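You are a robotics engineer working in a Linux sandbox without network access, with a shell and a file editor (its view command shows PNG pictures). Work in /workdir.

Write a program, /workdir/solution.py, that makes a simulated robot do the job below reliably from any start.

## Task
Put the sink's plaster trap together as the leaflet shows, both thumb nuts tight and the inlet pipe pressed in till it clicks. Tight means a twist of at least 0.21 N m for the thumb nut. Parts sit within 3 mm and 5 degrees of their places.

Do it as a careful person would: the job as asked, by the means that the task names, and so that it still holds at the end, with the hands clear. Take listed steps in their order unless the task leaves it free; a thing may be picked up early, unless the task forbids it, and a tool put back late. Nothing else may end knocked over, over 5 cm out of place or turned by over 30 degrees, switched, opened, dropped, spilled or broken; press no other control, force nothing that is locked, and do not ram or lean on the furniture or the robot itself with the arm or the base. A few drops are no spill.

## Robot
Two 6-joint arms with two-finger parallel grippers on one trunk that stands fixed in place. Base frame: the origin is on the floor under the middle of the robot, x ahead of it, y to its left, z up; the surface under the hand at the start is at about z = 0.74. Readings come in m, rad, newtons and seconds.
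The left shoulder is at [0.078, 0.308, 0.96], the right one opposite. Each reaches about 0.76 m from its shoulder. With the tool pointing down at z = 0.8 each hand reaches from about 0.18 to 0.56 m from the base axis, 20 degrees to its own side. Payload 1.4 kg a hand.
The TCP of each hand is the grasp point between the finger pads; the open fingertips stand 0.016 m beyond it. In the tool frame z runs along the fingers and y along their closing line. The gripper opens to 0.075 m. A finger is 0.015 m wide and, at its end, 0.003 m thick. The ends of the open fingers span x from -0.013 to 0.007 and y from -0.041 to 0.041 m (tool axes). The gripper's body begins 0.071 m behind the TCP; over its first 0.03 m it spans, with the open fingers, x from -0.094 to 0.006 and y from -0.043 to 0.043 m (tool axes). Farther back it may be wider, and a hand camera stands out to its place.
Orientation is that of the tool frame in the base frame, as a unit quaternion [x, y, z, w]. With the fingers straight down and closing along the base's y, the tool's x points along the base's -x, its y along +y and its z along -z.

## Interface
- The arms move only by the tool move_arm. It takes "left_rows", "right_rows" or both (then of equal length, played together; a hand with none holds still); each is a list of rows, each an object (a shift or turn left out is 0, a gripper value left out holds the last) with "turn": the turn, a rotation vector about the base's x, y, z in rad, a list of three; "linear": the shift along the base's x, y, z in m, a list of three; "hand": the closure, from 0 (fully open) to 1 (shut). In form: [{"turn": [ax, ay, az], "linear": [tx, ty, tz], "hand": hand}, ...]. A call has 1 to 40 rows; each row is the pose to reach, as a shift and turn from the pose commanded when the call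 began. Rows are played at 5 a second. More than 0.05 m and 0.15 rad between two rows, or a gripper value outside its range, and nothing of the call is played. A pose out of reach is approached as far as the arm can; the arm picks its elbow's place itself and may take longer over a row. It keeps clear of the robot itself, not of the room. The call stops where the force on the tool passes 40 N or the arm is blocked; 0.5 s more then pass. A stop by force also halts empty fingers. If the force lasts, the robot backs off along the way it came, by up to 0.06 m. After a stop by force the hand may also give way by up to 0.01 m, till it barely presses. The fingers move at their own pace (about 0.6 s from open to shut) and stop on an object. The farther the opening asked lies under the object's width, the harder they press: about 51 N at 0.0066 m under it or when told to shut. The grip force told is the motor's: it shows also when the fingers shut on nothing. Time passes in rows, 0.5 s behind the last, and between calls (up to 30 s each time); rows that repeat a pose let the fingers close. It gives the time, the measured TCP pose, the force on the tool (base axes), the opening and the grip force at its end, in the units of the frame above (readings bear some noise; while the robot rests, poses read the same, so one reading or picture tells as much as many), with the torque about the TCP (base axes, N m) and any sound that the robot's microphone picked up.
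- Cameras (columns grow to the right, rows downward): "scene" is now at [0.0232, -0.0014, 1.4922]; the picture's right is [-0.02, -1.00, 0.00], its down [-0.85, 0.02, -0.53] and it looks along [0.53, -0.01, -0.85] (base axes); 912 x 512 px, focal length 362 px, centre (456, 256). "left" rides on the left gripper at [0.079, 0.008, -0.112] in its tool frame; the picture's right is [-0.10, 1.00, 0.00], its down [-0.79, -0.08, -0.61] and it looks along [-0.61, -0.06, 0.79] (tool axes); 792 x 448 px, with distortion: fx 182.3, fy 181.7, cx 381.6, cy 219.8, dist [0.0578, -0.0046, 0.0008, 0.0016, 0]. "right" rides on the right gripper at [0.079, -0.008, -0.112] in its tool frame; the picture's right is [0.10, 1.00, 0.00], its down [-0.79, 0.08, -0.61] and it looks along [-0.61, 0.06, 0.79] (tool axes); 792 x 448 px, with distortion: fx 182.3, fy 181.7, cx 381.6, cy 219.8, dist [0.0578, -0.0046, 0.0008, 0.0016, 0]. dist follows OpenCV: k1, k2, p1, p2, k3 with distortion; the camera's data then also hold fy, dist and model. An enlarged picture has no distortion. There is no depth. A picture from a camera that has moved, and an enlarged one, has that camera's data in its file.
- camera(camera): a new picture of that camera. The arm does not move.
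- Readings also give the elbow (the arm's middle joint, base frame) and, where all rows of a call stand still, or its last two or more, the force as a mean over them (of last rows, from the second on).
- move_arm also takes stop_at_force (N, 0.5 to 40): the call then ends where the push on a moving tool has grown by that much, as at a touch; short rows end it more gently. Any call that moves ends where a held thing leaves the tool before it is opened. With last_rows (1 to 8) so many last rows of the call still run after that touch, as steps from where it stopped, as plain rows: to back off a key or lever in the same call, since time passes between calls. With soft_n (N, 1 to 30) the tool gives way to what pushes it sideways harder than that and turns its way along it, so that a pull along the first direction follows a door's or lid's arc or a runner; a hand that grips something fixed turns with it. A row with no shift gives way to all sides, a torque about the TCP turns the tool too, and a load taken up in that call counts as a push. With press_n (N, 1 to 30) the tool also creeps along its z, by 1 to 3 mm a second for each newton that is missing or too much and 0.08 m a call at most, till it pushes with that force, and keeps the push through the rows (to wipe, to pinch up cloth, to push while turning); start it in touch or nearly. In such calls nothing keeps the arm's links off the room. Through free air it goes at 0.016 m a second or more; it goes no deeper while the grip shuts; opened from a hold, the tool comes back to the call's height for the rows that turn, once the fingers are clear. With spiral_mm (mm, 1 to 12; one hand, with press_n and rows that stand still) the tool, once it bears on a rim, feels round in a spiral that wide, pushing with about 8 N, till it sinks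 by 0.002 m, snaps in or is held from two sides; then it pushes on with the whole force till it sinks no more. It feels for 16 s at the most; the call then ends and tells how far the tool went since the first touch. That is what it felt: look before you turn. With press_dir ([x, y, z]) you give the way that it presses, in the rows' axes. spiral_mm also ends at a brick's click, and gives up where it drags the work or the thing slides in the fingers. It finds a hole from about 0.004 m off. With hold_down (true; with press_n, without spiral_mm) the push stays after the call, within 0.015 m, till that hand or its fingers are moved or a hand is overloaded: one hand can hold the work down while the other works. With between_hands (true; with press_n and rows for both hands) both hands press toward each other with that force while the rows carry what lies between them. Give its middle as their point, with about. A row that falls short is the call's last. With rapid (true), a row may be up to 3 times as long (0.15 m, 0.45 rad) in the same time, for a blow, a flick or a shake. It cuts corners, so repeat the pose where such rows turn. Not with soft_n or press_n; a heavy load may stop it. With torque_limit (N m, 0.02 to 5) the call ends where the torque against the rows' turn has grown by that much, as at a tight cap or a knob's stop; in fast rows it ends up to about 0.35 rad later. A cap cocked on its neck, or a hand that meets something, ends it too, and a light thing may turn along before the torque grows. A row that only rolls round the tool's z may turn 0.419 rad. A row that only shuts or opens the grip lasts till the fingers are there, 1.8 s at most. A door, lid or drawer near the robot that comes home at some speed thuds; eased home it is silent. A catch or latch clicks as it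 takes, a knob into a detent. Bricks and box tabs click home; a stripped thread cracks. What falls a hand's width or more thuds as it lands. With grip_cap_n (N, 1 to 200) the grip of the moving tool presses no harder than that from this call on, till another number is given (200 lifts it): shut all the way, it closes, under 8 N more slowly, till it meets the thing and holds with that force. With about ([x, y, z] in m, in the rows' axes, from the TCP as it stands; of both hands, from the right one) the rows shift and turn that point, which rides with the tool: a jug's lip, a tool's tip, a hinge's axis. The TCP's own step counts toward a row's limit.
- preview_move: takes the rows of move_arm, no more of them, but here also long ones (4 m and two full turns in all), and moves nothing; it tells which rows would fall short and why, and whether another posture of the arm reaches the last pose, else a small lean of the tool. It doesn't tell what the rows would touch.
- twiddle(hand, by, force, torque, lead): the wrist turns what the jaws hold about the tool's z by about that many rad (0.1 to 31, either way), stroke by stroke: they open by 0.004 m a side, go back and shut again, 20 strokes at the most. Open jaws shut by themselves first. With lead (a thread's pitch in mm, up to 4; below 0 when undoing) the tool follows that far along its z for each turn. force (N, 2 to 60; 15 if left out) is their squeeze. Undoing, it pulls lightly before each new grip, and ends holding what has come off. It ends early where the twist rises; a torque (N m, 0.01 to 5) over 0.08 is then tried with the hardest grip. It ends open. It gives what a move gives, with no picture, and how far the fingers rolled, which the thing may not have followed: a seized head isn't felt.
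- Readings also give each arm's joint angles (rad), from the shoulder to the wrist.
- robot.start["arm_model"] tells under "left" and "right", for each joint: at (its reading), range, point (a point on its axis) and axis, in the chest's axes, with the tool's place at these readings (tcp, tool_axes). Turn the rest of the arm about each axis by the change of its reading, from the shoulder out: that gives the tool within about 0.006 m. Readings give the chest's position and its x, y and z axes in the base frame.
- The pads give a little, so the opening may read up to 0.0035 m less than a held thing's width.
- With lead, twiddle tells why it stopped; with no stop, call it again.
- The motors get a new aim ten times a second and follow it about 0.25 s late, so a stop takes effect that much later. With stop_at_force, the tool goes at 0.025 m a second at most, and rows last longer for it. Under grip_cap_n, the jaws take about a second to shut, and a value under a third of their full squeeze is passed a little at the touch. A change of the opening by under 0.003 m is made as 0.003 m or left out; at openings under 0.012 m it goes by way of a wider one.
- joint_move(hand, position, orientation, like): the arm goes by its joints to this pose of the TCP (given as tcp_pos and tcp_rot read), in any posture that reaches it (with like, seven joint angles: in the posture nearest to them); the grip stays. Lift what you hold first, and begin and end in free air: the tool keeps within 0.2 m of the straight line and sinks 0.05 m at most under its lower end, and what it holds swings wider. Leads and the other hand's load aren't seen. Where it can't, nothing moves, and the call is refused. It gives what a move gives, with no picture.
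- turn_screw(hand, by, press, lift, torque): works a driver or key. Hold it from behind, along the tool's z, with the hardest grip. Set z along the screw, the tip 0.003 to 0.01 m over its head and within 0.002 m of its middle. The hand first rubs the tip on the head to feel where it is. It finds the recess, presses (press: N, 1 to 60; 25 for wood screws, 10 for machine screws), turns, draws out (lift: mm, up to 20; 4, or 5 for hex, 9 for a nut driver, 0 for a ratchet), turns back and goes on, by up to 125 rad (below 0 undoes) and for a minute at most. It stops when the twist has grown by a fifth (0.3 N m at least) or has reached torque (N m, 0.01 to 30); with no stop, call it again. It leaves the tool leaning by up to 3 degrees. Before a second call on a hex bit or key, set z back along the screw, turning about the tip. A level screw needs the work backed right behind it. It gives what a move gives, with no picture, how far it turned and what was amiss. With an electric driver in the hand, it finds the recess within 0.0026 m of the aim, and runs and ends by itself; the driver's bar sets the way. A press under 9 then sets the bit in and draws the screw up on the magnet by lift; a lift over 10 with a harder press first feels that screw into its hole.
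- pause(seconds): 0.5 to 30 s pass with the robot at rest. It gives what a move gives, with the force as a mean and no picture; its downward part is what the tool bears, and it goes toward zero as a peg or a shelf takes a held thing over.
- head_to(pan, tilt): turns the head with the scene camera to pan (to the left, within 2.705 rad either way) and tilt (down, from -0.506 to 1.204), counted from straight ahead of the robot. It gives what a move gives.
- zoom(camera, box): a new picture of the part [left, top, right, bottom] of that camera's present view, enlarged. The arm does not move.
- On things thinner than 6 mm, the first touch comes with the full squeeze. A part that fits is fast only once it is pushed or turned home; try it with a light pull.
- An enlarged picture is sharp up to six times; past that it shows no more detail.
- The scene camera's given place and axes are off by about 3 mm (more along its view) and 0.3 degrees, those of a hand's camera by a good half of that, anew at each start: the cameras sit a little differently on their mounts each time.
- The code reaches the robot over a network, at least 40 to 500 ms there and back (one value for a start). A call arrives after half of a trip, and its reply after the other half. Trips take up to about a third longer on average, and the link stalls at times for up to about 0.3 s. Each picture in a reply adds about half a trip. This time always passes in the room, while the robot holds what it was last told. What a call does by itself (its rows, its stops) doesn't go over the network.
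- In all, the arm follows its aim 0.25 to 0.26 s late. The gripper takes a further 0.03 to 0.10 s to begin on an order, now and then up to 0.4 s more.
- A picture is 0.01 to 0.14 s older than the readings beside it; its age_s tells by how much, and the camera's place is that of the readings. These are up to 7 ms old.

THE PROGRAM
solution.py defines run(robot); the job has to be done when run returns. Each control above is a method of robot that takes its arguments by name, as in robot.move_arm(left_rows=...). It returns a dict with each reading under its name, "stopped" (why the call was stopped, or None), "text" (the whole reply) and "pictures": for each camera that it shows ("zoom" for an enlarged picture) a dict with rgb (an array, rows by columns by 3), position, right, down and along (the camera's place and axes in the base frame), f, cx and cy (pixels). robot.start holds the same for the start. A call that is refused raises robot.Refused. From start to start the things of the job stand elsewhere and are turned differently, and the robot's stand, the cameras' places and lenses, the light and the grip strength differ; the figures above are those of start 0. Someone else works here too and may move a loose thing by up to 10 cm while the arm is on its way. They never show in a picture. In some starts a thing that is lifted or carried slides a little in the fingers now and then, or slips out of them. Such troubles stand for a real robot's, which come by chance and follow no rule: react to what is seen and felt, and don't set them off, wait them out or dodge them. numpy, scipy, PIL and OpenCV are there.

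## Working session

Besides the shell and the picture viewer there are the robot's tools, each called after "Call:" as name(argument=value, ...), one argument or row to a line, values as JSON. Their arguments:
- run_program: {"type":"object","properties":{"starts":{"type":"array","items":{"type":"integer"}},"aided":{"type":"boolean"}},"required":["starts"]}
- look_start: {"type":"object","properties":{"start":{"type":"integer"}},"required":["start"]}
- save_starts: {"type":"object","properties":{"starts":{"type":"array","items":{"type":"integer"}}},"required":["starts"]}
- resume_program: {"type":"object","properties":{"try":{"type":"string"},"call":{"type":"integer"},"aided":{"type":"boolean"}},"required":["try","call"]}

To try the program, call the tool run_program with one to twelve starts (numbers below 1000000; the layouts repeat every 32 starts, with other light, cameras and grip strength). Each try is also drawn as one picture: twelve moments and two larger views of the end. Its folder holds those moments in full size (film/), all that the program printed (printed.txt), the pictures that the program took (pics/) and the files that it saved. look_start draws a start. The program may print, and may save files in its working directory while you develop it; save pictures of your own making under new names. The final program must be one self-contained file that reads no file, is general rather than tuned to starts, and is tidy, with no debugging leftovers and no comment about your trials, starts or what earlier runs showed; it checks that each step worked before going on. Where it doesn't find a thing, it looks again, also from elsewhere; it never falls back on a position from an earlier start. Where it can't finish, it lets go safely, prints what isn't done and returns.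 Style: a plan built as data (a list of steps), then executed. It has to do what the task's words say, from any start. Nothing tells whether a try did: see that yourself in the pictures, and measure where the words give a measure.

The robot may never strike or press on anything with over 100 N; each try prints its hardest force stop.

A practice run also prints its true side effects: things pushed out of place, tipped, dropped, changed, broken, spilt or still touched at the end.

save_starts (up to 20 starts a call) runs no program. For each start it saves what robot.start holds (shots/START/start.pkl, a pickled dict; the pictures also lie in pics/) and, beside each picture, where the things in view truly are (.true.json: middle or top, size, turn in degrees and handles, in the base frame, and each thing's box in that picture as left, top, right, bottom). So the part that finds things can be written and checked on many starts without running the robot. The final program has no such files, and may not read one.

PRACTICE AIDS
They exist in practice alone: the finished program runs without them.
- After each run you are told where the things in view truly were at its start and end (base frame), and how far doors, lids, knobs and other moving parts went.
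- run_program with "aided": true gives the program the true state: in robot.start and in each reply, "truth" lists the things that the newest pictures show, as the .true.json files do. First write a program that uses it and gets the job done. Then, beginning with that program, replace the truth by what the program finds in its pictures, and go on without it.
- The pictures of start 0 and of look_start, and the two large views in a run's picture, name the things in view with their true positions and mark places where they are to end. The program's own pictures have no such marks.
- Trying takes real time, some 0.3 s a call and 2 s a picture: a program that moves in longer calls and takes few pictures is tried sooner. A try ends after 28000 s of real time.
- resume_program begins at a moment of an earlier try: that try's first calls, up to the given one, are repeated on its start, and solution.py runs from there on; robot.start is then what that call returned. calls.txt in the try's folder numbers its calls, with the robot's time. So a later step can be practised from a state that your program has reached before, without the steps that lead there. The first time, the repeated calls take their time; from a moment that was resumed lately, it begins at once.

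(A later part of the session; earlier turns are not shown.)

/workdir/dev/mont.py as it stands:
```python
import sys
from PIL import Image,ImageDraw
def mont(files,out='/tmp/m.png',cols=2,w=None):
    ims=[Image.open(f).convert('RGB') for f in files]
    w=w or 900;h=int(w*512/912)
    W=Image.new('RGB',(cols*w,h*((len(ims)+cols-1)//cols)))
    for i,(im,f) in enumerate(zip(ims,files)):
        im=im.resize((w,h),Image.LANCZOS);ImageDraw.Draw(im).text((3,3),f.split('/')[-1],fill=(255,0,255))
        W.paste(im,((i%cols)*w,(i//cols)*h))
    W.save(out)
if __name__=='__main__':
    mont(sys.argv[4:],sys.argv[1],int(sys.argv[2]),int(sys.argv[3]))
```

Call:
run_program(
  starts=[34,38,43,11,35,36,37,40,42,44,46,47],
  aided=true,
)

```text
start 34: the program ran to its end; ended at 1263 s after 619 calls; force stops 0; side effects: none; picture: runs/034_start34/film.png
truly, at the start (base frame, m): trap tank middle [0.481, -0.065, 0.792], turned -180.0 degrees; tall blue weir middle [0.7, 0.0, 0.784], turned 180.0 degrees; middle yellow weir middle [0.66, 0.0, 0.779], turned 180.0 degrees; low green weir middle [0.74, 0.0, 0.774], turned 180.0 degrees; strainer basket middle [0.275, -0.226, 0.778], turned -51.0 degrees; trap lid middle [0.521, 0.138, 0.753], turned 179.0 degrees; thumb nut middle [0.362, 0.168, 0.748], turned -124.0 degrees; thumb nut middle [0.279, 0.062, 0.748], turned 142.0 degrees; inlet pipe middle [0.281, -0.025, 0.759], turned 40.0 degrees; trap leaflet middle [0.549, -0.281, 0.873], turned 176.0 degrees
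truly, at the end (base frame, m): trap tank middle [0.468, -0.047, 0.792], turned -112.0 degrees; tall blue weir middle [0.483, -0.009, 0.782], turned -112.0 degrees; middle yellow weir middle [0.469, -0.047, 0.777], turned -112.0 degrees; low green weir middle [0.453, -0.085, 0.772], turned -112.0 degrees; strainer basket middle [0.497, 0.023, 0.782], turned 80.0 degrees; trap lid middle [0.472, -0.035, 0.837], turned -112.0 degrees; thumb nut middle [0.532, -0.059, 0.837], turned 164.0 degrees; thumb nut middle [0.414, -0.011, 0.837], turned -136.0 degrees; inlet pipe middle [0.495, 0.022, 0.858], turned 159.0 degrees
truly, parts that move: brown mailer right inner wall turns from 90 (shut) to 0 (open) degrees: 0 at the start, 0 to 0 on the way, 0 at the end; brown mailer right wall top turns from 90 (shut) to 0 (open) degrees: 0 at the start, 0 to 0 on the way, 0 at the end; brown mailer right outer wall turns from 90 (shut) to 0 (open) degrees: -0 at the start, -0 to -0 on the way, -0 at the end; brown mailer right back ear turns from 90 (shut) to 0 (open) degrees: 0 at the start, 0 to 0 on the way, 0 at the end; brown mailer right front ear turns from 90 (shut) to 0 (open) degrees: -0 at the start, -0 to -0 on the way, -0 at the end

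start 38: the program ran to its end; ended at 1348 s after 631 calls; force stops 0; side effects: none; picture: runs/034_start38/film.png
truly, at the start (base frame, m): trap tank middle [0.494, -0.082, 0.792], turned 180.0 degrees; tall blue weir middle [0.7, 0.0, 0.784], turned 180.0 degrees; middle yellow weir middle [0.66, 0.0, 0.779], turned 180.0 degrees; low green weir middle [0.74, 0.0, 0.774], turned 180.0 degrees; strainer basket middle [0.315, -0.09, 0.778], turned 122.0 degrees; trap lid middle [0.517, 0.121, 0.753], turned 173.0 degrees; thumb nut middle [0.371, 0.137, 0.748], turned 17.0 degrees; thumb nut middle [0.239, 0.135, 0.748], turned -99.0 degrees; inlet pipe middle [0.293, 0.078, 0.759], turned 94.0 degrees; trap leaflet middle [0.579, -0.307, 0.873], turned 179.0 degrees
truly, at the end (base frame, m): trap tank middle [0.337, -0.052, 0.792], turned -164.0 degrees; tall blue weir middle [0.377, -0.04, 0.782], turned -164.0 degrees; middle yellow weir middle [0.338, -0.052, 0.777], turned -164.0 degrees; low green weir middle [0.298, -0.063, 0.772], turned -164.0 degrees; strainer basket middle [0.41, -0.031, 0.782], turned 107.0 degrees; trap lid middle [0.351, -0.049, 0.837], turned -164.0 degrees; thumb nut middle [0.368, -0.11, 0.837], turned -74.0 degrees; thumb nut middle [0.332, 0.013, 0.837], turned -91.0 degrees; inlet pipe middle [0.41, -0.032, 0.858], turned 75.0 degrees
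truly, parts that move: brown mailer right inner wall turns from 90 (shut) to 0 (open) degrees: 0 at the start, 0 to 0 on the way, 0 at the end; brown mailer right wall top turns from 90 (shut) to 0 (open) degrees: 0 at the start, 0 to 0 on the way, 0 at the end; brown mailer right outer wall turns from 90 (shut) to 0 (open) degrees: -0 at the start, -0 to -0 on the way, -0 at the end; brown mailer right back ear turns from 90 (shut) to 0 (open) degrees: 0 at the start, 0 to 0 on the way, 0 at the end; brown mailer right front ear turns from 90 (shut) to 0 (open) degrees: -0 at the start, -0 to -0 on the way, -0 at the end

start 43: the program ran to its end; ended at 307 s after 134 calls; force stops 1, the hardest at 40 N; side effects: none; picture: runs/034_start43/film.png
truly, at the start (base frame, m): trap tank middle [0.463, -0.069, 0.792], turned -175.0 degrees; tall blue weir middle [0.7, 0.0, 0.784], turned 180.0 degrees; middle yellow weir middle [0.66, 0.0, 0.779], turned 180.0 degrees; low green weir middle [0.74, 0.0, 0.774], turned 180.0 degrees; strainer basket middle [0.343, 0.077, 0.778], turned 94.0 degrees; trap lid middle [0.727, 0.158, 0.753], turned -179.0 degrees; thumb nut middle [0.306, 0.166, 0.748], turned 8.0 degrees; thumb nut middle [0.307, -0.013, 0.748], turned -90.0 degrees; inlet pipe middle [0.444, 0.086, 0.759], turned -105.0 degrees; trap leaflet middle [0.521, -0.313, 0.873], turned -179.0 degrees
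truly, at the end (base frame, m): trap tank middle [0.327, -0.104, 0.792], turned -176.0 degrees; tall blue weir middle [0.369, -0.1, 0.782], turned -176.0 degrees; middle yellow weir middle [0.328, -0.104, 0.777], turned -176.0 degrees; low green weir middle [0.742, 0.0, 0.774], turned 180.0 degrees; strainer basket middle [0.343, 0.077, 0.778], turned 94.0 degrees; trap lid middle [0.727, 0.158, 0.753], turned -179.0 degrees; thumb nut middle [0.306, 0.166, 0.748], turned 8.0 degrees; thumb nut middle [0.307, -0.013, 0.748], turned -90.0 degrees; inlet pipe middle [0.414, 0.091, 0.76], turned 176.0 degrees; trap leaflet middle [0.521, -0.313, 0.873], turned -179.0 degrees
truly, parts that move: brown mailer right inner wall turns from 90 (shut) to 0 (open) degrees: 0 at the start, 0 to 0 on the way, 0 at the end; brown mailer right wall top turns from 90 (shut) to 0 (open) degrees: 0 at the start, 0 to 0 on the way, 0 at the end; brown mailer right outer wall turns from 90 (shut) to 0 (open) degrees: -0 at the start, -0 to -0 on the way, -0 at the end; brown mailer right back ear turns from 90 (shut) to 0 (open) degrees: 0 at the start, 0 to 0 on the way, 0 at the end; brown mailer right front ear turns from 90 (shut) to 0 (open) degrees: -0 at the start, -0 to -0 on the way, -0 at the end

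start 11: the program ran to its end; ended at 322 s after 118 calls; force stops 0; side effects: none; picture: runs/034_start11/film.png
truly, at the start (base frame, m): trap tank middle [0.463, -0.069, 0.792], turned -175.0 degrees; tall blue weir middle [0.7, 0.0, 0.784], turned 180.0 degrees; middle yellow weir middle [0.66, 0.0, 0.779], turned 180.0 degrees; low green weir middle [0.74, 0.0, 0.774], turned 180.0 degrees; strainer basket middle [0.343, 0.077, 0.778], turned 94.0 degrees; trap lid middle [0.727, 0.158, 0.753], turned -179.0 degrees; thumb nut middle [0.306, 0.166, 0.748], turned 8.0 degrees; thumb nut middle [0.307, -0.013, 0.748], turned -90.0 degrees; inlet pipe middle [0.444, 0.086, 0.759], turned -105.0 degrees; trap leaflet middle [0.521, -0.313, 0.873], turned -179.0 degrees
truly, at the end (base frame, m): trap tank middle [0.37, -0.095, 0.792], turned -176.0 degrees; tall blue weir middle [0.411, -0.092, 0.782], turned -176.0 degrees; middle yellow weir middle [0.371, -0.095, 0.777], turned -176.0 degrees; low green weir middle [0.741, 0.0, 0.774], turned 180.0 degrees; strainer basket middle [0.343, 0.077, 0.778], turned 94.0 degrees; trap lid middle [0.727, 0.158, 0.753], turned -179.0 degrees; thumb nut middle [0.306, 0.166, 0.748], turned 8.0 degrees; thumb nut middle [0.307, -0.013, 0.748], turned -90.0 degrees; inlet pipe middle [0.414, 0.091, 0.76], turned 176.0 degrees; trap leaflet middle [0.521, -0.313, 0.873], turned -179.0 degrees
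truly, parts that move: brown mailer right inner wall turns from 90 (shut) to 0 (open) degrees: 0 at the start, 0 to 0 on the way, 0 at the end; brown mailer right outer wall turns from 90 (shut) to 0 (open) degrees: -0 at the start, -0 to -0 on the way, -0 at the end; brown mailer right back ear turns from 90 (shut) to 0 (open) degrees: 0 at the start, 0 to 0 on the way, 0 at the end; brown mailer right front ear turns from 90 (shut) to 0 (open) degrees: -0 at the start, -0 to -0 on the way, -0 at the end; brown mailer right lid wing turns from 90 (shut) to 0 (open) degrees: 0 at the start, 0 to 0 on the way, 0 at the end; brown mailer right wall top turns from 90 (shut) to 0 (open) degrees: 0 at the start, 0 to 0 on the way, 0 at the end

start 35: the program ran to its end; ended at 1054 s after 548 calls; force stops 0; side effects: none; picture: runs/034_start35/film.png
truly, at the start (base frame, m): trap tank middle [0.626, -0.049, 0.792], turned -87.0 degrees; tall blue weir middle [0.55, 0.15, 0.784], turned -90.0 degrees; middle yellow weir middle [0.55, 0.11, 0.779], turned -90.0 degrees; low green weir middle [0.55, 0.19, 0.774], turned -90.0 degrees; strainer basket middle [0.458, -0.274, 0.778], turned 108.0 degrees; trap lid middle [0.437, -0.061, 0.753], turned -85.0 degrees; thumb nut middle [0.389, -0.266, 0.748], turned -100.0 degrees; thumb nut middle [0.537, -0.273, 0.748], turned 83.0 degrees; inlet pipe middle [0.634, -0.262, 0.759], turned -37.0 degrees; brown mailer right front ear middle [0.388, 0.499, 0.741], turned to -0.0 degrees (shut 90.0, open 0.0); yellow pot middle [0.45, 0.352, 0.754], turned -78.0 degrees; brown mailer right inner wall middle [0.461, 0.434, 0.741], turned to 0.0 degrees (shut 90.0, open 0.0); brown mailer right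 wall top middle [0.461, 0.462, 0.741], turned to 0.0 degrees (shut 90.0, open 0.0); brown mailer right outer wall middle [0.461, 0.491, 0.741], turned to -0.0 degrees (shut 90.0, open 0.0); brown mailer front wall middle [0.387, 0.62, 0.741], turned to 0.0 degrees (shut 90.0, open 0.0); plaster tablet middle [0.535, 0.348, 0.75], turned -4.0 degrees
truly, at the end (base frame, m): trap tank middle [0.448, -0.158, 0.792], turned -164.0 degrees; tall blue weir middle [0.488, -0.146, 0.782], turned -164.0 degrees; middle yellow weir middle [0.448, -0.157, 0.777], turned -164.0 degrees; low green weir middle [0.409, -0.169, 0.772], turned -164.0 degrees; strainer basket middle [0.521, -0.137, 0.782], turned 96.0 degrees; trap lid middle [0.461, -0.155, 0.837], turned -163.0 degrees; thumb nut middle [0.443, -0.093, 0.837], turned -83.0 degrees; thumb nut middle [0.479, -0.215, 0.837], turned -150.0 degrees; inlet pipe middle [0.634, -0.262, 0.759], turned -37.0 degrees; brown mailer right front ear middle [0.388, 0.499, 0.741], turned to -0.0 degrees (shut 90.0, open 0.0); brown mailer front wall middle [0.387, 0.62, 0.741], turned to 0.0 degrees (shut 90.0, open 0.0); yellow pot middle [0.45, 0.352, 0.754], turned -78.0 degrees; brown mailer right wall top middle [0.461, 0.462, 0.741], turned to 0.0 degrees (shut 90.0, open 0.0); brown mailer right inner wall middle [0.461, 0.434, 0.741], turned to 0.0 degrees (shut 90.0, open 0.0); brown mailer right outer wall middle [0.461, 0.491, 0.741], turned to -0.0 degrees (shut 90.0, open 0.0); brown mailer middle [0.461, 0.62, 0.741], turned -90.0 degrees
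truly, parts that move: brown mailer right front ear turns from 90 (shut) to 0 (open) degrees: -0 at the start, -0 to -0 on the way, -0 at the end; brown mailer right inner wall turns from 90 (shut) to 0 (open) degrees: 0 at the start, 0 to 0 on the way, 0 at the end; brown mailer right wall top turns from 90 (shut) to 0 (open) degrees: 0 at the start, 0 to 0 on the way, 0 at the end; brown mailer right outer wall turns from 90 (shut) to 0 (open) degrees: -0 at the start, -0 to -0 on the way, -0 at the end; brown mailer front wall turns from 90 (shut) to 0 (open) degrees: 0 at the start, 0 to 0 on the way, 0 at the end; brown mailer right back ear turns from 90 (shut) to 0 (open) degrees: 0 at the start, 0 to 0 on the way, 0 at the end; brown mailer right lid wing turns from 90 (shut) to 0 (open) degrees: 0 at the start, 0 to 0 on the way, 0 at the end

start 36: the program ran to its end; ended at 1189 s after 601 calls; force stops 0; side effects: none; picture: runs/034_start36/film.png
truly, at the start (base frame, m): trap tank middle [0.578, -0.05, 0.792], turned -93.0 degrees; tall blue weir middle [0.5, 0.15, 0.784], turned -90.0 degrees; middle yellow weir middle [0.5, 0.11, 0.779], turned -90.0 degrees; low green weir middle [0.5, 0.19, 0.774], turned -90.0 degrees; strainer basket middle [0.495, -0.245, 0.778], turned 68.0 degrees; trap lid middle [0.387, -0.053, 0.753], turned -93.0 degrees; thumb nut middle [0.308, -0.245, 0.748], turned -61.0 degrees; thumb nut middle [0.385, -0.215, 0.748], turned -137.0 degrees; inlet pipe middle [0.658, -0.279, 0.759], turned -152.0 degrees; brown mailer right front ear middle [0.338, 0.499, 0.741], turned to -0.0 degrees (shut 90.0, open 0.0); yellow pot middle [0.4, 0.352, 0.754], turned -78.0 degrees; brown mailer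 right inner wall middle [0.411, 0.434, 0.741], turned to 0.0 degrees (shut 90.0, open 0.0); brown mailer right wall top middle [0.411, 0.462, 0.741], turned to 0.0 degrees (shut 90.0, open 0.0); brown mailer right outer wall middle [0.411, 0.491, 0.741], turned to -0.0 degrees (shut 90.0, open 0.0); plaster tablet middle [0.485, 0.348, 0.75], turned -4.0 degrees; brown mailer right back ear middle [0.484, 0.499, 0.741], turned to 0.0 degrees (shut 90.0, open 0.0)
truly, at the end (base frame, m): trap tank middle [0.368, -0.061, 0.792], turned -94.0 degrees; tall blue weir middle [0.371, -0.02, 0.782], turned -94.0 degrees; middle yellow weir middle [0.368, -0.061, 0.777], turned -94.0 degrees; low green weir middle [0.365, -0.102, 0.772], turned -94.0 degrees; strainer basket middle [0.373, 0.015, 0.782], turned 122.0 degrees; trap lid middle [0.37, -0.049, 0.837], turned -94.0 degrees; thumb nut middle [0.305, -0.043, 0.837], turned 104.0 degrees; thumb nut middle [0.432, -0.052, 0.837], turned 42.0 degrees; inlet pipe middle [0.374, 0.013, 0.858], turned -138.0 degrees; brown mailer right front ear middle [0.338, 0.499, 0.741], turned to -0.0 degrees (shut 90.0, open 0.0); brown mailer front wall middle [0.337, 0.62, 0.741], turned to 0.0 degrees (shut 90.0, open 0.0); yellow pot middle [0.4, 0.352, 0.754], turned -78.0 degrees; brown mailer right wall top middle [0.411, 0.462, 0.741], turned to 0.0 degrees (shut 90.0, open 0.0); brown mailer right outer wall middle [0.411, 0.491, 0.741], turned to -0.0 degrees (shut 90.0, open 0.0); brown mailer right inner wall middle [0.411, 0.434, 0.741], turned to 0.0 degrees (shut 90.0, open 0.0); brown mailer middle [0.411, 0.62, 0.741], turned -90.0 degrees
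truly, parts that move: brown mailer right front ear turns from 90 (shut) to 0 (open) degrees: -0 at the start, -0 to -0 on the way, -0 at the end; brown mailer right inner wall turns from 90 (shut) to 0 (open) degrees: 0 at the start, 0 to 0 on the way, 0 at the end; brown mailer right wall top turns from 90 (shut) to 0 (open) degrees: 0 at the start, 0 to 0 on the way, 0 at the end; brown mailer right outer wall turns from 90 (shut) to 0 (open) degrees: -0 at the start, -0 to -0 on the way, -0 at the end; brown mailer right back ear turns from 90 (shut) to 0 (open) degrees: 0 at the start, 0 to 0 on the way, 0 at the end; brown mailer front wall turns from 90 (shut) to 0 (open) degrees: 0 at the start, 0 to 0 on the way, 0 at the end; brown mailer right lid wing turns from 90 (shut) to 0 (open) degrees: 0 at the start, 0 to 0 on the way, 0 at the end

start 37: the program ran to its end; ended at 1531 s after 630 calls; force stops 0; side effects: none; picture: runs/034_start37/film.png
truly, at the start (base frame, m): trap tank middle [0.539, -0.048, 0.792], turned -89.0 degrees; tall blue weir middle [0.45, 0.15, 0.784], turned -90.0 degrees; middle yellow weir middle [0.45, 0.11, 0.779], turned -90.0 degrees; low green weir middle [0.45, 0.19, 0.774], turned -90.0 degrees; strainer basket middle [0.515, -0.216, 0.778], turned -150.0 degrees; trap lid middle [0.306, -0.051, 0.753], turned -111.0 degrees; thumb nut middle [0.571, -0.292, 0.748], turned -43.0 degrees; thumb nut middle [0.321, -0.223, 0.748], turned -131.0 degrees; inlet pipe middle [0.408, -0.239, 0.759], turned 89.0 degrees; yellow pot middle [0.35, 0.352, 0.754], turned -78.0 degrees; brown mailer right inner wall middle [0.361, 0.434, 0.741], turned to 0.0 degrees (shut 90.0, open 0.0); brown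 mailer right wall top middle [0.361, 0.462, 0.741], turned to 0.0 degrees (shut 90.0, open 0.0); brown mailer right front ear middle [0.288, 0.499, 0.741], turned to -0.0 degrees (shut 90.0, open 0.0); brown mailer right outer wall middle [0.361, 0.491, 0.741], turned to -0.0 degrees (shut 90.0, open 0.0); plaster tablet middle [0.435, 0.348, 0.75], turned -4.0 degrees; brown mailer right back ear middle [0.434, 0.499, 0.741], turned to 0.0 degrees (shut 90.0, open 0.0)
truly, at the end (base frame, m): trap tank middle [0.352, -0.067, 0.792], turned -138.0 degrees; tall blue weir middle [0.383, -0.04, 0.782], turned -138.0 degrees; middle yellow weir middle [0.353, -0.067, 0.777], turned -138.0 degrees; low green weir middle [0.321, -0.094, 0.772], turned -138.0 degrees; strainer basket middle [0.409, -0.017, 0.782], turned -130.0 degrees; trap lid middle [0.363, -0.058, 0.837], turned -138.0 degrees; thumb nut middle [0.405, -0.106, 0.837], turned -67.0 degrees; thumb nut middle [0.32, -0.01, 0.837], turned 34.0 degrees; inlet pipe middle [0.409, -0.017, 0.858], turned -97.0 degrees; brown mailer right front ear middle [0.288, 0.499, 0.741], turned to -0.0 degrees (shut 90.0, open 0.0); brown mailer right wall top middle [0.361, 0.462, 0.741], turned to 0.0 degrees (shut 90.0, open 0.0); brown mailer right inner wall middle [0.361, 0.434, 0.741], turned to 0.0 degrees (shut 90.0, open 0.0); yellow pot middle [0.35, 0.352, 0.754], turned -78.0 degrees; brown mailer right outer wall middle [0.361, 0.491, 0.741], turned to -0.0 degrees (shut 90.0, open 0.0); brown mailer front wall middle [0.287, 0.62, 0.741], turned to 0.0 degrees (shut 90.0, open 0.0); trap leaflet middle [0.761, -0.01, 0.873], turned -97.0 degrees
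truly, parts that move: brown mailer right inner wall turns from 90 (shut) to 0 (open) degrees: 0 at the start, 0 to 0 on the way, 0 at the end; brown mailer right wall top turns from 90 (shut) to 0 (open) degrees: 0 at the start, 0 to 0 on the way, 0 at the end; brown mailer right front ear turns from 90 (shut) to 0 (open) degrees: -0 at the start, -0 to -0 on the way, -0 at the end; brown mailer right outer wall turns from 90 (shut) to 0 (open) degrees: -0 at the start, -0 to -0 on the way, -0 at the end; brown mailer right back ear turns from 90 (shut) to 0 (open) degrees: 0 at the start, 0 to 0 on the way, 0 at the end; brown mailer front wall turns from 90 (shut) to 0 (open) degrees: 0 at the start, 0 to 0 on the way, 0 at the end; brown mailer right lid wing turns from 90 (shut) to 0 (open) degrees: 0 at the start, 0 to 0 on the way, 0 at the end

start 40: the program ran to its end; ended at 1444 s after 642 calls; force stops 0; side effects: none; picture: runs/034_start40/film.png
truly, at the start (base frame, m): trap tank middle [0.619, 0.018, 0.792], turned -96.0 degrees; tall blue weir middle [0.55, 0.25, 0.784], turned -90.0 degrees; middle yellow weir middle [0.55, 0.21, 0.779], turned -90.0 degrees; low green weir middle [0.55, 0.29, 0.774], turned -90.0 degrees; strainer basket middle [0.482, -0.105, 0.778], turned -57.0 degrees; trap lid middle [0.428, 0.054, 0.753], turned -86.0 degrees; thumb nut middle [0.533, -0.171, 0.748], turned 4.0 degrees; thumb nut middle [0.69, -0.155, 0.748], turned -94.0 degrees; inlet pipe middle [0.601, -0.154, 0.759], turned 131.0 degrees; yellow pot middle [0.45, 0.452, 0.754], turned -78.0 degrees; brown mailer right front ear middle [0.388, 0.599, 0.741], turned to -0.0 degrees (shut 90.0, open 0.0); brown mailer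 right inner wall middle [0.461, 0.534, 0.741], turned to 0.0 degrees (shut 90.0, open 0.0); brown mailer right wall top middle [0.461, 0.562, 0.741], turned to 0.0 degrees (shut 90.0, open 0.0); brown mailer right outer wall middle [0.461, 0.591, 0.741], turned to -0.0 degrees (shut 90.0, open 0.0); plaster tablet middle [0.535, 0.448, 0.75], turned -4.0 degrees; brown mailer front wall middle [0.386, 0.72, 0.741], turned to 0.0 degrees (shut 90.0, open 0.0)
truly, at the end (base frame, m): trap tank middle [0.413, 0.224, 0.792], turned -83.0 degrees; tall blue weir middle [0.409, 0.265, 0.782], turned -83.0 degrees; middle yellow weir middle [0.414, 0.224, 0.777], turned -83.0 degrees; low green weir middle [0.419, 0.184, 0.772], turned -83.0 degrees; strainer basket middle [0.404, 0.299, 0.782], turned -125.0 degrees; trap lid middle [0.411, 0.238, 0.837], turned -83.0 degrees; thumb nut middle [0.348, 0.23, 0.837], turned -131.0 degrees; thumb nut middle [0.475, 0.245, 0.837], turned 50.0 degrees; inlet pipe middle [0.404, 0.299, 0.858], turned -142.0 degrees; brown mailer right front ear middle [0.388, 0.599, 0.741], turned to -0.0 degrees (shut 90.0, open 0.0); yellow pot middle [0.45, 0.452, 0.754], turned -78.0 degrees; brown mailer right inner wall middle [0.461, 0.534, 0.741], turned to 0.0 degrees (shut 90.0, open 0.0); brown mailer right wall top middle [0.461, 0.562, 0.741], turned to 0.0 degrees (shut 90.0, open 0.0); brown mailer right outer wall middle [0.461, 0.591, 0.741], turned to -0.0 degrees (shut 90.0, open 0.0); brown mailer front wall middle [0.386, 0.72, 0.741], turned to 0.0 degrees (shut 90.0, open 0.0)
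truly, parts that move: brown mailer right front ear turns from 90 (shut) to 0 (open) degrees: -0 at the start, -0 to -0 on the way, -0 at the end; brown mailer right inner wall turns from 90 (shut) to 0 (open) degrees: 0 at the start, 0 to 0 on the way, 0 at the end; brown mailer right wall top turns from 90 (shut) to 0 (open) degrees: 0 at the start, 0 to 0 on the way, 0 at the end; brown mailer right outer wall turns from 90 (shut) to 0 (open) degrees: -0 at the start, -0 to -0 on the way, -0 at the end; brown mailer front wall turns from 90 (shut) to 0 (open) degrees: 0 at the start, 0 to 0 on the way, 0 at the end; brown mailer right back ear turns from 90 (shut) to 0 (open) degrees: 0 at the start, 0 to 0 on the way, 0 at the end; brown mailer right lid wing turns from 90 (shut) to 0 (open) degrees: 0 at the start, 0 to 0 on the way, 0 at the end

start 42: the program ran to its end; ended at 1078 s after 570 calls; force stops 0; side effects: none; picture: runs/034_start42/film.png
truly, at the start (base frame, m): trap tank middle [0.574, -0.05, 0.792], turned -91.0 degrees; tall blue weir middle [0.5, 0.2, 0.784], turned -90.0 degrees; middle yellow weir middle [0.5, 0.16, 0.779], turned -90.0 degrees; low green weir middle [0.5, 0.24, 0.774], turned -90.0 degrees; strainer basket middle [0.586, -0.232, 0.778], turned 60.0 degrees; trap lid middle [0.367, -0.018, 0.753], turned -90.0 degrees; thumb nut middle [0.303, -0.191, 0.748], turned 66.0 degrees; thumb nut middle [0.432, -0.152, 0.748], turned 80.0 degrees; inlet pipe middle [0.359, -0.214, 0.759], turned 91.0 degrees; yellow pot middle [0.4, 0.402, 0.754], turned -78.0 degrees; brown mailer right inner wall middle [0.411, 0.484, 0.741], turned to 0.0 degrees (shut 90.0, open 0.0); brown mailer right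 front ear middle [0.338, 0.549, 0.741], turned to -0.0 degrees (shut 90.0, open 0.0); brown mailer right wall top middle [0.411, 0.512, 0.741], turned to 0.0 degrees (shut 90.0, open 0.0); brown mailer right outer wall middle [0.411, 0.541, 0.741], turned to -0.0 degrees (shut 90.0, open 0.0); plaster tablet middle [0.485, 0.398, 0.75], turned -4.0 degrees; brown mailer right back ear middle [0.484, 0.549, 0.741], turned to 0.0 degrees (shut 90.0, open 0.0)
truly, at the end (base frame, m): trap tank middle [0.336, -0.023, 0.792], turned -107.0 degrees; tall blue weir middle [0.349, 0.017, 0.782], turned -107.0 degrees; middle yellow weir middle [0.336, -0.022, 0.777], turned -107.0 degrees; low green weir middle [0.324, -0.061, 0.772], turned -107.0 degrees; strainer basket middle [0.358, 0.05, 0.782], turned 102.0 degrees; trap lid middle [0.339, -0.01, 0.837], turned -108.0 degrees; thumb nut middle [0.279, 0.009, 0.837], turned -176.0 degrees; thumb nut middle [0.401, -0.029, 0.837], turned 105.0 degrees; inlet pipe middle [0.358, 0.049, 0.858], turned -64.0 degrees; brown mailer right front ear middle [0.338, 0.549, 0.741], turned to -0.0 degrees (shut 90.0, open 0.0); yellow pot middle [0.4, 0.402, 0.754], turned -78.0 degrees; brown mailer right inner wall middle [0.411, 0.484, 0.741], turned to 0.0 degrees (shut 90.0, open 0.0); brown mailer right wall top middle [0.411, 0.512, 0.741], turned to 0.0 degrees (shut 90.0, open 0.0); brown mailer right outer wall middle [0.411, 0.541, 0.741], turned to -0.0 degrees (shut 90.0, open 0.0); brown mailer front wall middle [0.337, 0.67, 0.741], turned to 0.0 degrees (shut 90.0, open 0.0); plaster tablet middle [0.485, 0.398, 0.75], turned -4.0 degrees
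truly, parts that move: brown mailer right inner wall turns from 90 (shut) to 0 (open) degrees: 0 at the start, 0 to 0 on the way, 0 at the end; brown mailer right front ear turns from 90 (shut) to 0 (open) degrees: -0 at the start, -0 to -0 on the way, -0 at the end; brown mailer right wall top turns from 90 (shut) to 0 (open) degrees: 0 at the start, 0 to 0 on the way, 0 at the end; brown mailer right outer wall turns from 90 (shut) to 0 (open) degrees: -0 at the start, -0 to -0 on the way, -0 at the end; brown mailer right back ear turns from 90 (shut) to 0 (open) degrees: 0 at the start, 0 to 0 on the way, 0 at the end; brown mailer front wall turns from 90 (shut) to 0 (open) degrees: 0 at the start, 0 to 0 on the way, 0 at the end; brown mailer right lid wing turns from 90 (shut) to 0 (open) degrees: 0 at the start, 0 to 0 on the way, 0 at the end

start 44: the program ran to its end; ended at 1086 s after 577 calls; force stops 0; side effects: none; picture: runs/034_start44/film.png
truly, at the start (base frame, m): trap tank middle [0.523, -0.058, 0.792], turned -91.0 degrees; tall blue weir middle [0.45, 0.15, 0.784], turned -90.0 degrees; middle yellow weir middle [0.45, 0.11, 0.779], turned -90.0 degrees; low green weir middle [0.45, 0.19, 0.774], turned -90.0 degrees; strainer basket middle [0.57, -0.272, 0.778], turned -106.0 degrees; trap lid middle [0.338, -0.045, 0.753], turned -90.0 degrees; thumb nut middle [0.327, -0.205, 0.748], turned 15.0 degrees; thumb nut middle [0.366, -0.303, 0.748], turned -118.0 degrees; inlet pipe middle [0.444, -0.267, 0.759], turned 109.0 degrees; yellow pot middle [0.35, 0.352, 0.754], turned -78.0 degrees; plaster tablet middle [0.435, 0.348, 0.75], turned -4.0 degrees
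truly, at the end (base frame, m): trap tank middle [0.351, -0.039, 0.792], turned -116.0 degrees; tall blue weir middle [0.37, -0.002, 0.782], turned -116.0 degrees; middle yellow weir middle [0.352, -0.039, 0.777], turned -116.0 degrees; low green weir middle [0.334, -0.076, 0.772], turned -116.0 degrees; strainer basket middle [0.385, 0.029, 0.782], turned -56.0 degrees; trap lid middle [0.358, -0.027, 0.837], turned -116.0 degrees; thumb nut middle [0.3, 0.001, 0.837], turned 86.0 degrees; thumb nut middle [0.415, -0.056, 0.837], turned -38.0 degrees; inlet pipe middle [0.386, 0.028, 0.858], turned -101.0 degrees; brown mailer right front ear middle [0.288, 0.499, 0.741], turned to -0.0 degrees (shut 90.0, open 0.0); brown mailer right wall top middle [0.361, 0.462, 0.741], turned to 0.0 degrees (shut 90.0, open 0.0); brown mailer right outer wall middle [0.361, 0.491, 0.741], turned to -0.0 degrees (shut 90.0, open 0.0); brown mailer right inner wall middle [0.361, 0.434, 0.741], turned to 0.0 degrees (shut 90.0, open 0.0); yellow pot middle [0.35, 0.352, 0.754], turned -78.0 degrees; brown mailer front wall middle [0.287, 0.62, 0.741], turned to 0.0 degrees (shut 90.0, open 0.0); brown mailer middle [0.361, 0.62, 0.741], turned -90.0 degrees
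truly, parts that move: brown mailer right front ear turns from 90 (shut) to 0 (open) degrees: -0 at the start, -0 to -0 on the way, -0 at the end; brown mailer right wall top turns from 90 (shut) to 0 (open) degrees: 0 at the start, 0 to 0 on the way, 0 at the end; brown mailer right inner wall turns from 90 (shut) to 0 (open) degrees: 0 at the start, 0 to 0 on the way, 0 at the end; brown mailer right outer wall turns from 90 (shut) to 0 (open) degrees: -0 at the start, -0 to -0 on the way, -0 at the end; brown mailer front wall turns from 90 (shut) to 0 (open) degrees: 0 at the start, 0 to 0 on the way, 0 at the end; brown mailer right back ear turns from 90 (shut) to 0 (open) degrees: 0 at the start, 0 to 0 on the way, 0 at the end; brown mailer right lid wing turns from 90 (shut) to 0 (open) degrees: 0 at the start, 0 to 0 on the way, 0 at the end

start 46: the program ran to its end; ended at 286 s after 130 calls; force stops 0; side effects: none; picture: runs/034_start46/film.png
truly, at the start (base frame, m): trap tank middle [0.523, -0.061, 0.792], turned -100.0 degrees; tall blue weir middle [0.45, 0.15, 0.784], turned -90.0 degrees; middle yellow weir middle [0.45, 0.11, 0.779], turned -90.0 degrees; low green weir middle [0.45, 0.19, 0.774], turned -90.0 degrees; strainer basket middle [0.45, -0.256, 0.778], turned 76.0 degrees; trap lid middle [0.338, -0.045, 0.753], turned -90.0 degrees; thumb nut middle [0.335, -0.251, 0.748], turned -14.0 degrees; thumb nut middle [0.394, -0.194, 0.748], turned 97.0 degrees; inlet pipe middle [0.582, -0.253, 0.759], turned -114.0 degrees; yellow pot middle [0.35, 0.352, 0.754], turned -78.0 degrees; plaster tablet middle [0.435, 0.348, 0.75], turned -4.0 degrees
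truly, at the end (base frame, m): trap tank middle [0.341, -0.063, 0.792], turned -159.0 degrees; tall blue weir middle [0.38, -0.049, 0.782], turned -159.0 degrees; middle yellow weir middle [0.342, -0.063, 0.777], turned -159.0 degrees; low green weir middle [0.303, -0.078, 0.772], turned -159.0 degrees; strainer basket middle [0.45, -0.256, 0.778], turned 76.0 degrees; trap lid middle [0.303, 0.212, 0.753], turned -90.0 degrees; thumb nut middle [0.335, -0.251, 0.748], turned -14.0 degrees; thumb nut middle [0.394, -0.194, 0.748], turned 97.0 degrees; inlet pipe middle [0.582, -0.253, 0.759], turned -114.0 degrees; brown mailer right front ear middle [0.288, 0.499, 0.741], turned to -0.0 degrees (shut 90.0, open 0.0); yellow pot middle [0.35, 0.352, 0.754], turned -78.0 degrees; brown mailer right wall top middle [0.361, 0.462, 0.741], turned to 0.0 degrees (shut 90.0, open 0.0); brown mailer right inner wall middle [0.361, 0.434, 0.741], turned to 0.0 degrees (shut 90.0, open 0.0); brown mailer right outer wall middle [0.361, 0.491, 0.741], turned to -0.0 degrees (shut 90.0, open 0.0); brown mailer front wall middle [0.287, 0.62, 0.741], turned to 0.0 degrees (shut 90.0, open 0.0); brown mailer middle [0.361, 0.62, 0.741], turned -90.0 degrees
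truly, parts that move: brown mailer right front ear turns from 90 (shut) to 0 (open) degrees: -0 at the start, -0 to -0 on the way, -0 at the end; brown mailer right wall top turns from 90 (shut) to 0 (open) degrees: 0 at the start, 0 to 0 on the way, 0 at the end; brown mailer right outer wall turns from 90 (shut) to 0 (open) degrees: -0 at the start, -0 to -0 on the way, -0 at the end; brown mailer right inner wall turns from 90 (shut) to 0 (open) degrees: 0 at the start, 0 to 0 on the way, 0 at the end; brown mailer front wall turns from 90 (shut) to 0 (open) degrees: 0 at the start, 0 to 0 on the way, 0 at the end; brown mailer right back ear turns from 90 (shut) to 0 (open) degrees: 0 at the start, 0 to 0 on the way, 0 at the end; brown mailer right lid wing turns from 90 (shut) to 0 (open) degrees: 0 at the start, 0 to 0 on the way, 0 at the end

start 47: the program ran to its end; ended at 1105 s after 569 calls; force stops 0; side effects: none; picture: runs/034_start47/film.png
truly, at the start (base frame, m): trap tank middle [0.574, -0.001, 0.792], turned -89.0 degrees; tall blue weir middle [0.5, 0.2, 0.784], turned -90.0 degrees; middle yellow weir middle [0.5, 0.16, 0.779], turned -90.0 degrees; low green weir middle [0.5, 0.24, 0.774], turned -90.0 degrees; strainer basket middle [0.625, -0.162, 0.778], turned 21.0 degrees; trap lid middle [0.374, 0.004, 0.753], turned -113.0 degrees; thumb nut middle [0.573, -0.228, 0.748], turned 58.0 degrees; thumb nut middle [0.506, -0.207, 0.748], turned -143.0 degrees; inlet pipe middle [0.385, -0.186, 0.759], turned 44.0 degrees; yellow pot middle [0.4, 0.402, 0.754], turned -78.0 degrees; brown mailer right front ear middle [0.338, 0.549, 0.741], turned to -0.0 degrees (shut 90.0, open 0.0); brown mailer right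 inner wall middle [0.411, 0.484, 0.741], turned to 0.0 degrees (shut 90.0, open 0.0); brown mailer right wall top middle [0.411, 0.512, 0.741], turned to 0.0 degrees (shut 90.0, open 0.0); brown mailer right outer wall middle [0.411, 0.541, 0.741], turned to -0.0 degrees (shut 90.0, open 0.0); plaster tablet middle [0.485, 0.398, 0.75], turned -4.0 degrees; brown mailer right back ear middle [0.484, 0.549, 0.741], turned to 0.0 degrees (shut 90.0, open 0.0)
truly, at the end (base frame, m): trap tank middle [0.366, -0.037, 0.792], turned -119.0 degrees; tall blue weir middle [0.386, -0.001, 0.782], turned -119.0 degrees; middle yellow weir middle [0.367, -0.037, 0.777], turned -119.0 degrees; low green weir middle [0.347, -0.072, 0.772], turned -119.0 degrees; strainer basket middle [0.403, 0.03, 0.782], turned 68.0 degrees; trap lid middle [0.372, -0.025, 0.837], turned -119.0 degrees; thumb nut middle [0.429, -0.056, 0.837], turned -90.0 degrees; thumb nut middle [0.317, 0.006, 0.837], turned -32.0 degrees; inlet pipe middle [0.403, 0.029, 0.858], turned 152.0 degrees; brown mailer right front ear middle [0.338, 0.549, 0.741], turned to -0.0 degrees (shut 90.0, open 0.0); yellow pot middle [0.4, 0.402, 0.754], turned -78.0 degrees; brown mailer right inner wall middle [0.411, 0.484, 0.741], turned to 0.0 degrees (shut 90.0, open 0.0); brown mailer right wall top middle [0.411, 0.512, 0.741], turned to 0.0 degrees (shut 90.0, open 0.0); brown mailer right outer wall middle [0.411, 0.541, 0.741], turned to -0.0 degrees (shut 90.0, open 0.0); brown mailer front wall middle [0.336, 0.67, 0.741], turned to 0.0 degrees (shut 90.0, open 0.0); plaster tablet middle [0.485, 0.398, 0.75], turned -4.0 degrees
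truly, parts that move: brown mailer right front ear turns from 90 (shut) to 0 (open) degrees: -0 at the start, -0 to -0 on the way, -0 at the end; brown mailer right inner wall turns from 90 (shut) to 0 (open) degrees: 0 at the start, 0 to 0 on the way, 0 at the end; brown mailer right wall top turns from 90 (shut) to 0 (open) degrees: 0 at the start, 0 to 0 on the way, 0 at the end; brown mailer right outer wall turns from 90 (shut) to 0 (open) degrees: -0 at the start, -0 to -0 on the way, -0 at the end; brown mailer right back ear turns from 90 (shut) to 0 (open) degrees: 0 at the start, 0 to 0 on the way, 0 at the end; brown mailer front wall turns from 90 (shut) to 0 (open) degrees: 0 at the start, 0 to 0 on the way, 0 at the end; brown mailer right lid wing turns from 90 (shut) to 0 (open) degrees: 0 at the start, 0 to 0 on the way, 0 at the end
```

```bash
cd /workdir
cat > dev/ov.sh <<'EOF'
#!/bin/bash
# ov.sh run: troubles per start
for d in /workdir/runs/$1*; do echo -n "${d##*/}: hops $(grep -c '^HOP' $d/log.txt) done $(grep -c ^DONE $d/log.txt) "; awk '{if(match($0,/#[0-9]+/)) n=substr($0,RSTART,RLENGTH)} /^Trying again/{sub(/Trying again: (the )?/,""); if($0!=p) printf "| %s %s ",n,$0; p=$0} /^HOP/{p=""} /Error|Refused/{print} /^FINAL/&&/False/{print}' $d/log.txt; echo; done
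EOF
chmod +x dev/ov.sh; dev/ov.sh 034
```

```text
034_start11: hops 4 done 2 | #80 left arm does not reach the place. | #111 there is no way to bring the green weir to its place. 
034_start34: hops 15 done 8 | #116 left arm does not reach the place. | #200 second nut is not where it was. 
034_start35: hops 10 done 7 | #534 there is no way to bring the pipe to its place. 
034_start36: hops 13 done 8 | #171 left arm finds no free way. FINAL [np.True_, np.True_, np.False_, np.True_, np.True_, np.True_, np.True_, np.True_]

034_start37: hops 20 done 7 | #129 basket is not where it was. | #581 pipe is not where it was. | #589 pipe is not where it was. | #596 pipe is not where it was. | #604 pipe is not where it was. | #611 pipe is not where it was. | #617 pipe is not where it was. | #623 pipe is not where it was. | #630 pipe is not where it was. 
034_start38: hops 15 done 8 | #136 fingers do not get round the green weir. | #190 lid is not where it was. 
034_start40: hops 15 done 8 
034_start42: hops 12 done 8 | #172 second nut is not where it was. 
034_start43: hops 4 done 2 | #56 yellow weir is not in the fingers. | #127 there is no way to bring the green weir to its place. 
034_start44: hops 12 done 8 | #174 first nut is not where it was. 
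034_start46: hops 5 done 2 | #123 there is no way to bring the green weir to its place. 
034_start47: hops 12 done 8 | #531 pipe is not where it was. 
```

```bash
cd /workdir/dev; python3 lg.py 034_start46 100 124 -b | cut -c1-200; grep -n "green weir" ../runs/034_start46/log.txt | grep -v known | sed -n '6,22p' | cut -c1-100;  python3 lg.py 034_start37 570 590 | cut -c1-170
```

```text
== 034_start46
off blue weir [1. -0.4 0.5] True
DONE slide the blue weir into its slots #101 23:29:06 cpu 33
ck 101  HOP left yellow weir take(453.2 107.2 810.5 y-0.3 t10.0) spare 88 -> seat (347.8 -65.5 744.0 y-159.0 t0.2) spare 70
off yellow weir [0.6 -0.8 0.2] True
DONE slide the yellow weir into its slots #122 23:30:14 cpu 35
ck 122  Trying again: there is no way to bring the green weir to its place.
ck 123  Trying again: there is no way to bring the green weir to its place.
ck 124  
102:  . #58 scene green weir: sup 0.43 shown 0.84 d [ 0.1 -0.1 -0.1] r 0.5
103:  . #60 scene green weir: sup 0.57 shown 0.84 d [-0.4 -0.4 -0.6] r 1.2
109:HOP left green weir take(454.1 187.1 800.5 y-0.5 t10.4) q[14. 39. 91. 39. 94. 14.] spare 115 -> 
112:    . #62 left green weir: sup 0.65 shown 0.79 d [-0.1  0.  -3.1] r 1.7
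114:    . #64 left green weir: sup 0.71 shown 0.80 d [-0.  -0.4 -0.7] r 0.1
119:    . #68 left green weir: sup 0.69 shown 0.56 d [ 0.1 -0.2  2.1] r 1.7
122:    . #70 left green weir: sup 0.61 shown 0.56 d [-0.3  1.5  2.4] r 0.4
126:    . #72 left green weir: sup 0.56 shown 0.56 d [0.1 0.8 1.7] r 0.2
129:    . #73 scene green weir: sup 0.54 shown 0.62 d [ 0.2  0.1 -0.9] r 1.4
139:  . #78 left green weir: sup 0.32 shown 0.52 d [-0.5 -1.  -1.2] r 1.5
140:  . #78 left green weir: sup 0.57 shown 0.48 d [ -0.5  -1.2 -46.9] r 3.9
144:  . #80 scene green weir: sup 0.29 shown 0.41 d [-0.  -0.5 -2.4] r 0.4
145:  . #80 scene green weir: sup 0.72 shown 0.38 d [ 0.6  0.7 26.7] r 14.1
146:off green weir [  0.4 -16.3   9.4] False
254:Trying again: there is no way to bring the green weir to its place.
265:Trying again: there is no way to bring the green weir to its place.
276:Trying again: there is no way to bring the green weir to its place.
== 034_start37
. #570 right pipe: sup 0.28 shown 0.84 d [0.5 -0.8 -2.5] r 5.9
. #570 right pipe: sup 0.33 shown 0.86 d [-0.2 -1.3 -1.6] r 6.4
. #572 scene pipe: sup 0.29 shown 0.84 d [0. -0.4 1.2] r 1.3
. #572 scene pipe: sup 0.35 shown 0.82 d [1.4 0.6 -2.2] r 5.1
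off pipe [1.2 -1.1 5.2] False
ck 572  HOP right pipe take(401.2 -17.6 887.8 y39.3 t15.1) spare 92 -> seat (402.8 -15.5 829.7 y38.9 t0.5) spare 114
. #575 right pipe: sup 0.27 shown 0.83 d [-0.4 0.4 1.1] r 0.9
. #575 right pipe: sup 0.34 shown 0.85 d [0.5 1.5 0.6] r 4.9
. #577 right pipe: sup 0.29 shown 0.82 d [0.4 -0.1 -1.2] r 0.6
. #577 right pipe: sup 0.29 shown 0.83 d [0.2 -0. -1.1] r 1.2
. #581 right pipe: sup 0.23 shown 0.85 d [3.7 3.2 -2.9] r 3.5
. #581 right pipe: sup 0.21 shown 0.84 d [0.7 1.2 2.3] r 5.3
. #581 right pipe: sup 0.31 shown 0.83 d [3.2 2.7 1.9] r 11.0
TROUBLE lift the pipe is not where it was
Trying again: the pipe is not where it was.
ck 585  . #586 scene lid: sup 0.16 shown 0.77 d [1.2 -1. 0.4] r 0.8
. #587 scene lid: sup 0.11 shown 0.78 d [1.2 -0.1 0.5] r 0.9
. #587 scene lid: sup 0.32 shown 0.75 d [1.8 1.4 8.5] r 5.6
. #587 scene lid: sup 0.47 shown 0.73 d [8. 3.5 -0.1] r 2.8
HOP left pipe take(407.5 -7.2 915.9 y-46.2 t21.6) spare 74 -> seat (408.8 -9.7 829.7 y-48.2 t0.5) spare 84
. #589 left pipe: sup 0.11 shown 1.00 d [-2. 1.8 -2.5] r 4.5
. #589 left pipe: sup 0.09 shown 1.00 d [-0.7 -2.2 -9.7] r 6.1
TROUBLE take the pipe is not where it was
Trying again: the pipe is not where it was.
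```

```bash
cd /workdir/dev; R=../runs; python3 mont.py /tmp/m.jpg 3 600 $R/034_start37/ov/o0570.jpg $R/034_start37/ov/o0572.jpg $R/034_start37/ov/o0581.jpg $R/034_start46/ov/o0078.jpg $R/034_start46/ov/o0080.jpg $R/034_start47/ov/o0531.jpg; grep -B3 "TROUBLE" $R/034_start{47,44,42,34,38}/log.txt -h | grep -v "^--" | cut -c1-130 | sed 's/  */ /g'
```

```text
 . #531 right pipe: sup 0.24 shown 1.00 d [-4.8 -2.1 -0.2] r 0.2
 . #531 right pipe: sup 0.24 shown 1.00 d [-4.8 -2.1 -0.2] r 0.3
 . #531 right pipe: sup 0.37 shown 1.00 d [-4. -1. -4.9] r 0.6
 TROUBLE take the pipe is not where it was
 . #174 right first nut: sup 0.00 shown 1.00 d [ 0. 0. -0.] r 0.0
 . #174 right first nut: sup -0.00 shown 0.89 d [ 0. 0. -0.] r 0.0
 . #174 right first nut: sup 0.00 shown 0.84 d [ 0. 0. -0.1] r 0.0
 TROUBLE take the first nut is not where it was
 . #172 right second nut: sup 0.00 shown 1.00 d [-0. -0. 0.] r 0.0
 . #172 right second nut: sup 0.02 shown 0.95 d [17.1 12.5 0.8] r 0.2
 . #172 right second nut: sup 0.04 shown 1.00 d [11.6 10. 8.7] r 4.6
 TROUBLE take the second nut is not where it was
 go #115 l at [736.4 43. 843. ] err [ 1.8 -1.9 2.9] F [ 7.4 -1.6 -1.5] w 45.0
 . #116 left green weir: sup 0.50 shown 0.82 d [ 4.4 -2.8 1.4] r 0.7
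 . #116 left green weir: sup 0.52 shown 0.82 d [ 4.8 -3.7 1.2] r 0.7
 TROUBLE slide the left arm does not reach the place
 . #200 left second nut: sup 0.00 shown 1.00 d [-0. 0. 0.] r 0.0
 . #200 left second nut: sup 0.05 shown 0.92 d [20.2 12.2 0.3] r 0.1
 . #200 left second nut: sup 0.03 shown 0.95 d [ 6.7 15.3 9.8] r 17.1
 TROUBLE take the second nut is not where it was
 shake #134 l at [736.9 46.4 780.2] err [ -2.8 1.2 -14.3] F [ 6.8 -1.9 -2.2] w 45.0
 shake #135 l at [742.9 45.1 803.9] err [ 3.1 -0.5 9.5] F [-7.7 1.6 1.5] w 45.0
 shake #136 l at [736.3 45.6 783.7] err [ -3.4 0.3 -10.8] F [-4.1 2.4 0.3] w 45.0
 TROUBLE take the fingers do not get round the green weir
 . #190 left lid: sup 0.16 shown 0.89 d [ 2.8 7.5 -0.4] r 4.4
 . #190 left lid: sup 0.21 shown 0.88 d [20.9 3.6 -0.1] r 4.6
 . #190 left lid: sup 0.21 shown 0.89 d [21.2 3.6 -0.4] r 4.4
 TROUBLE take the lid is not where it was
```

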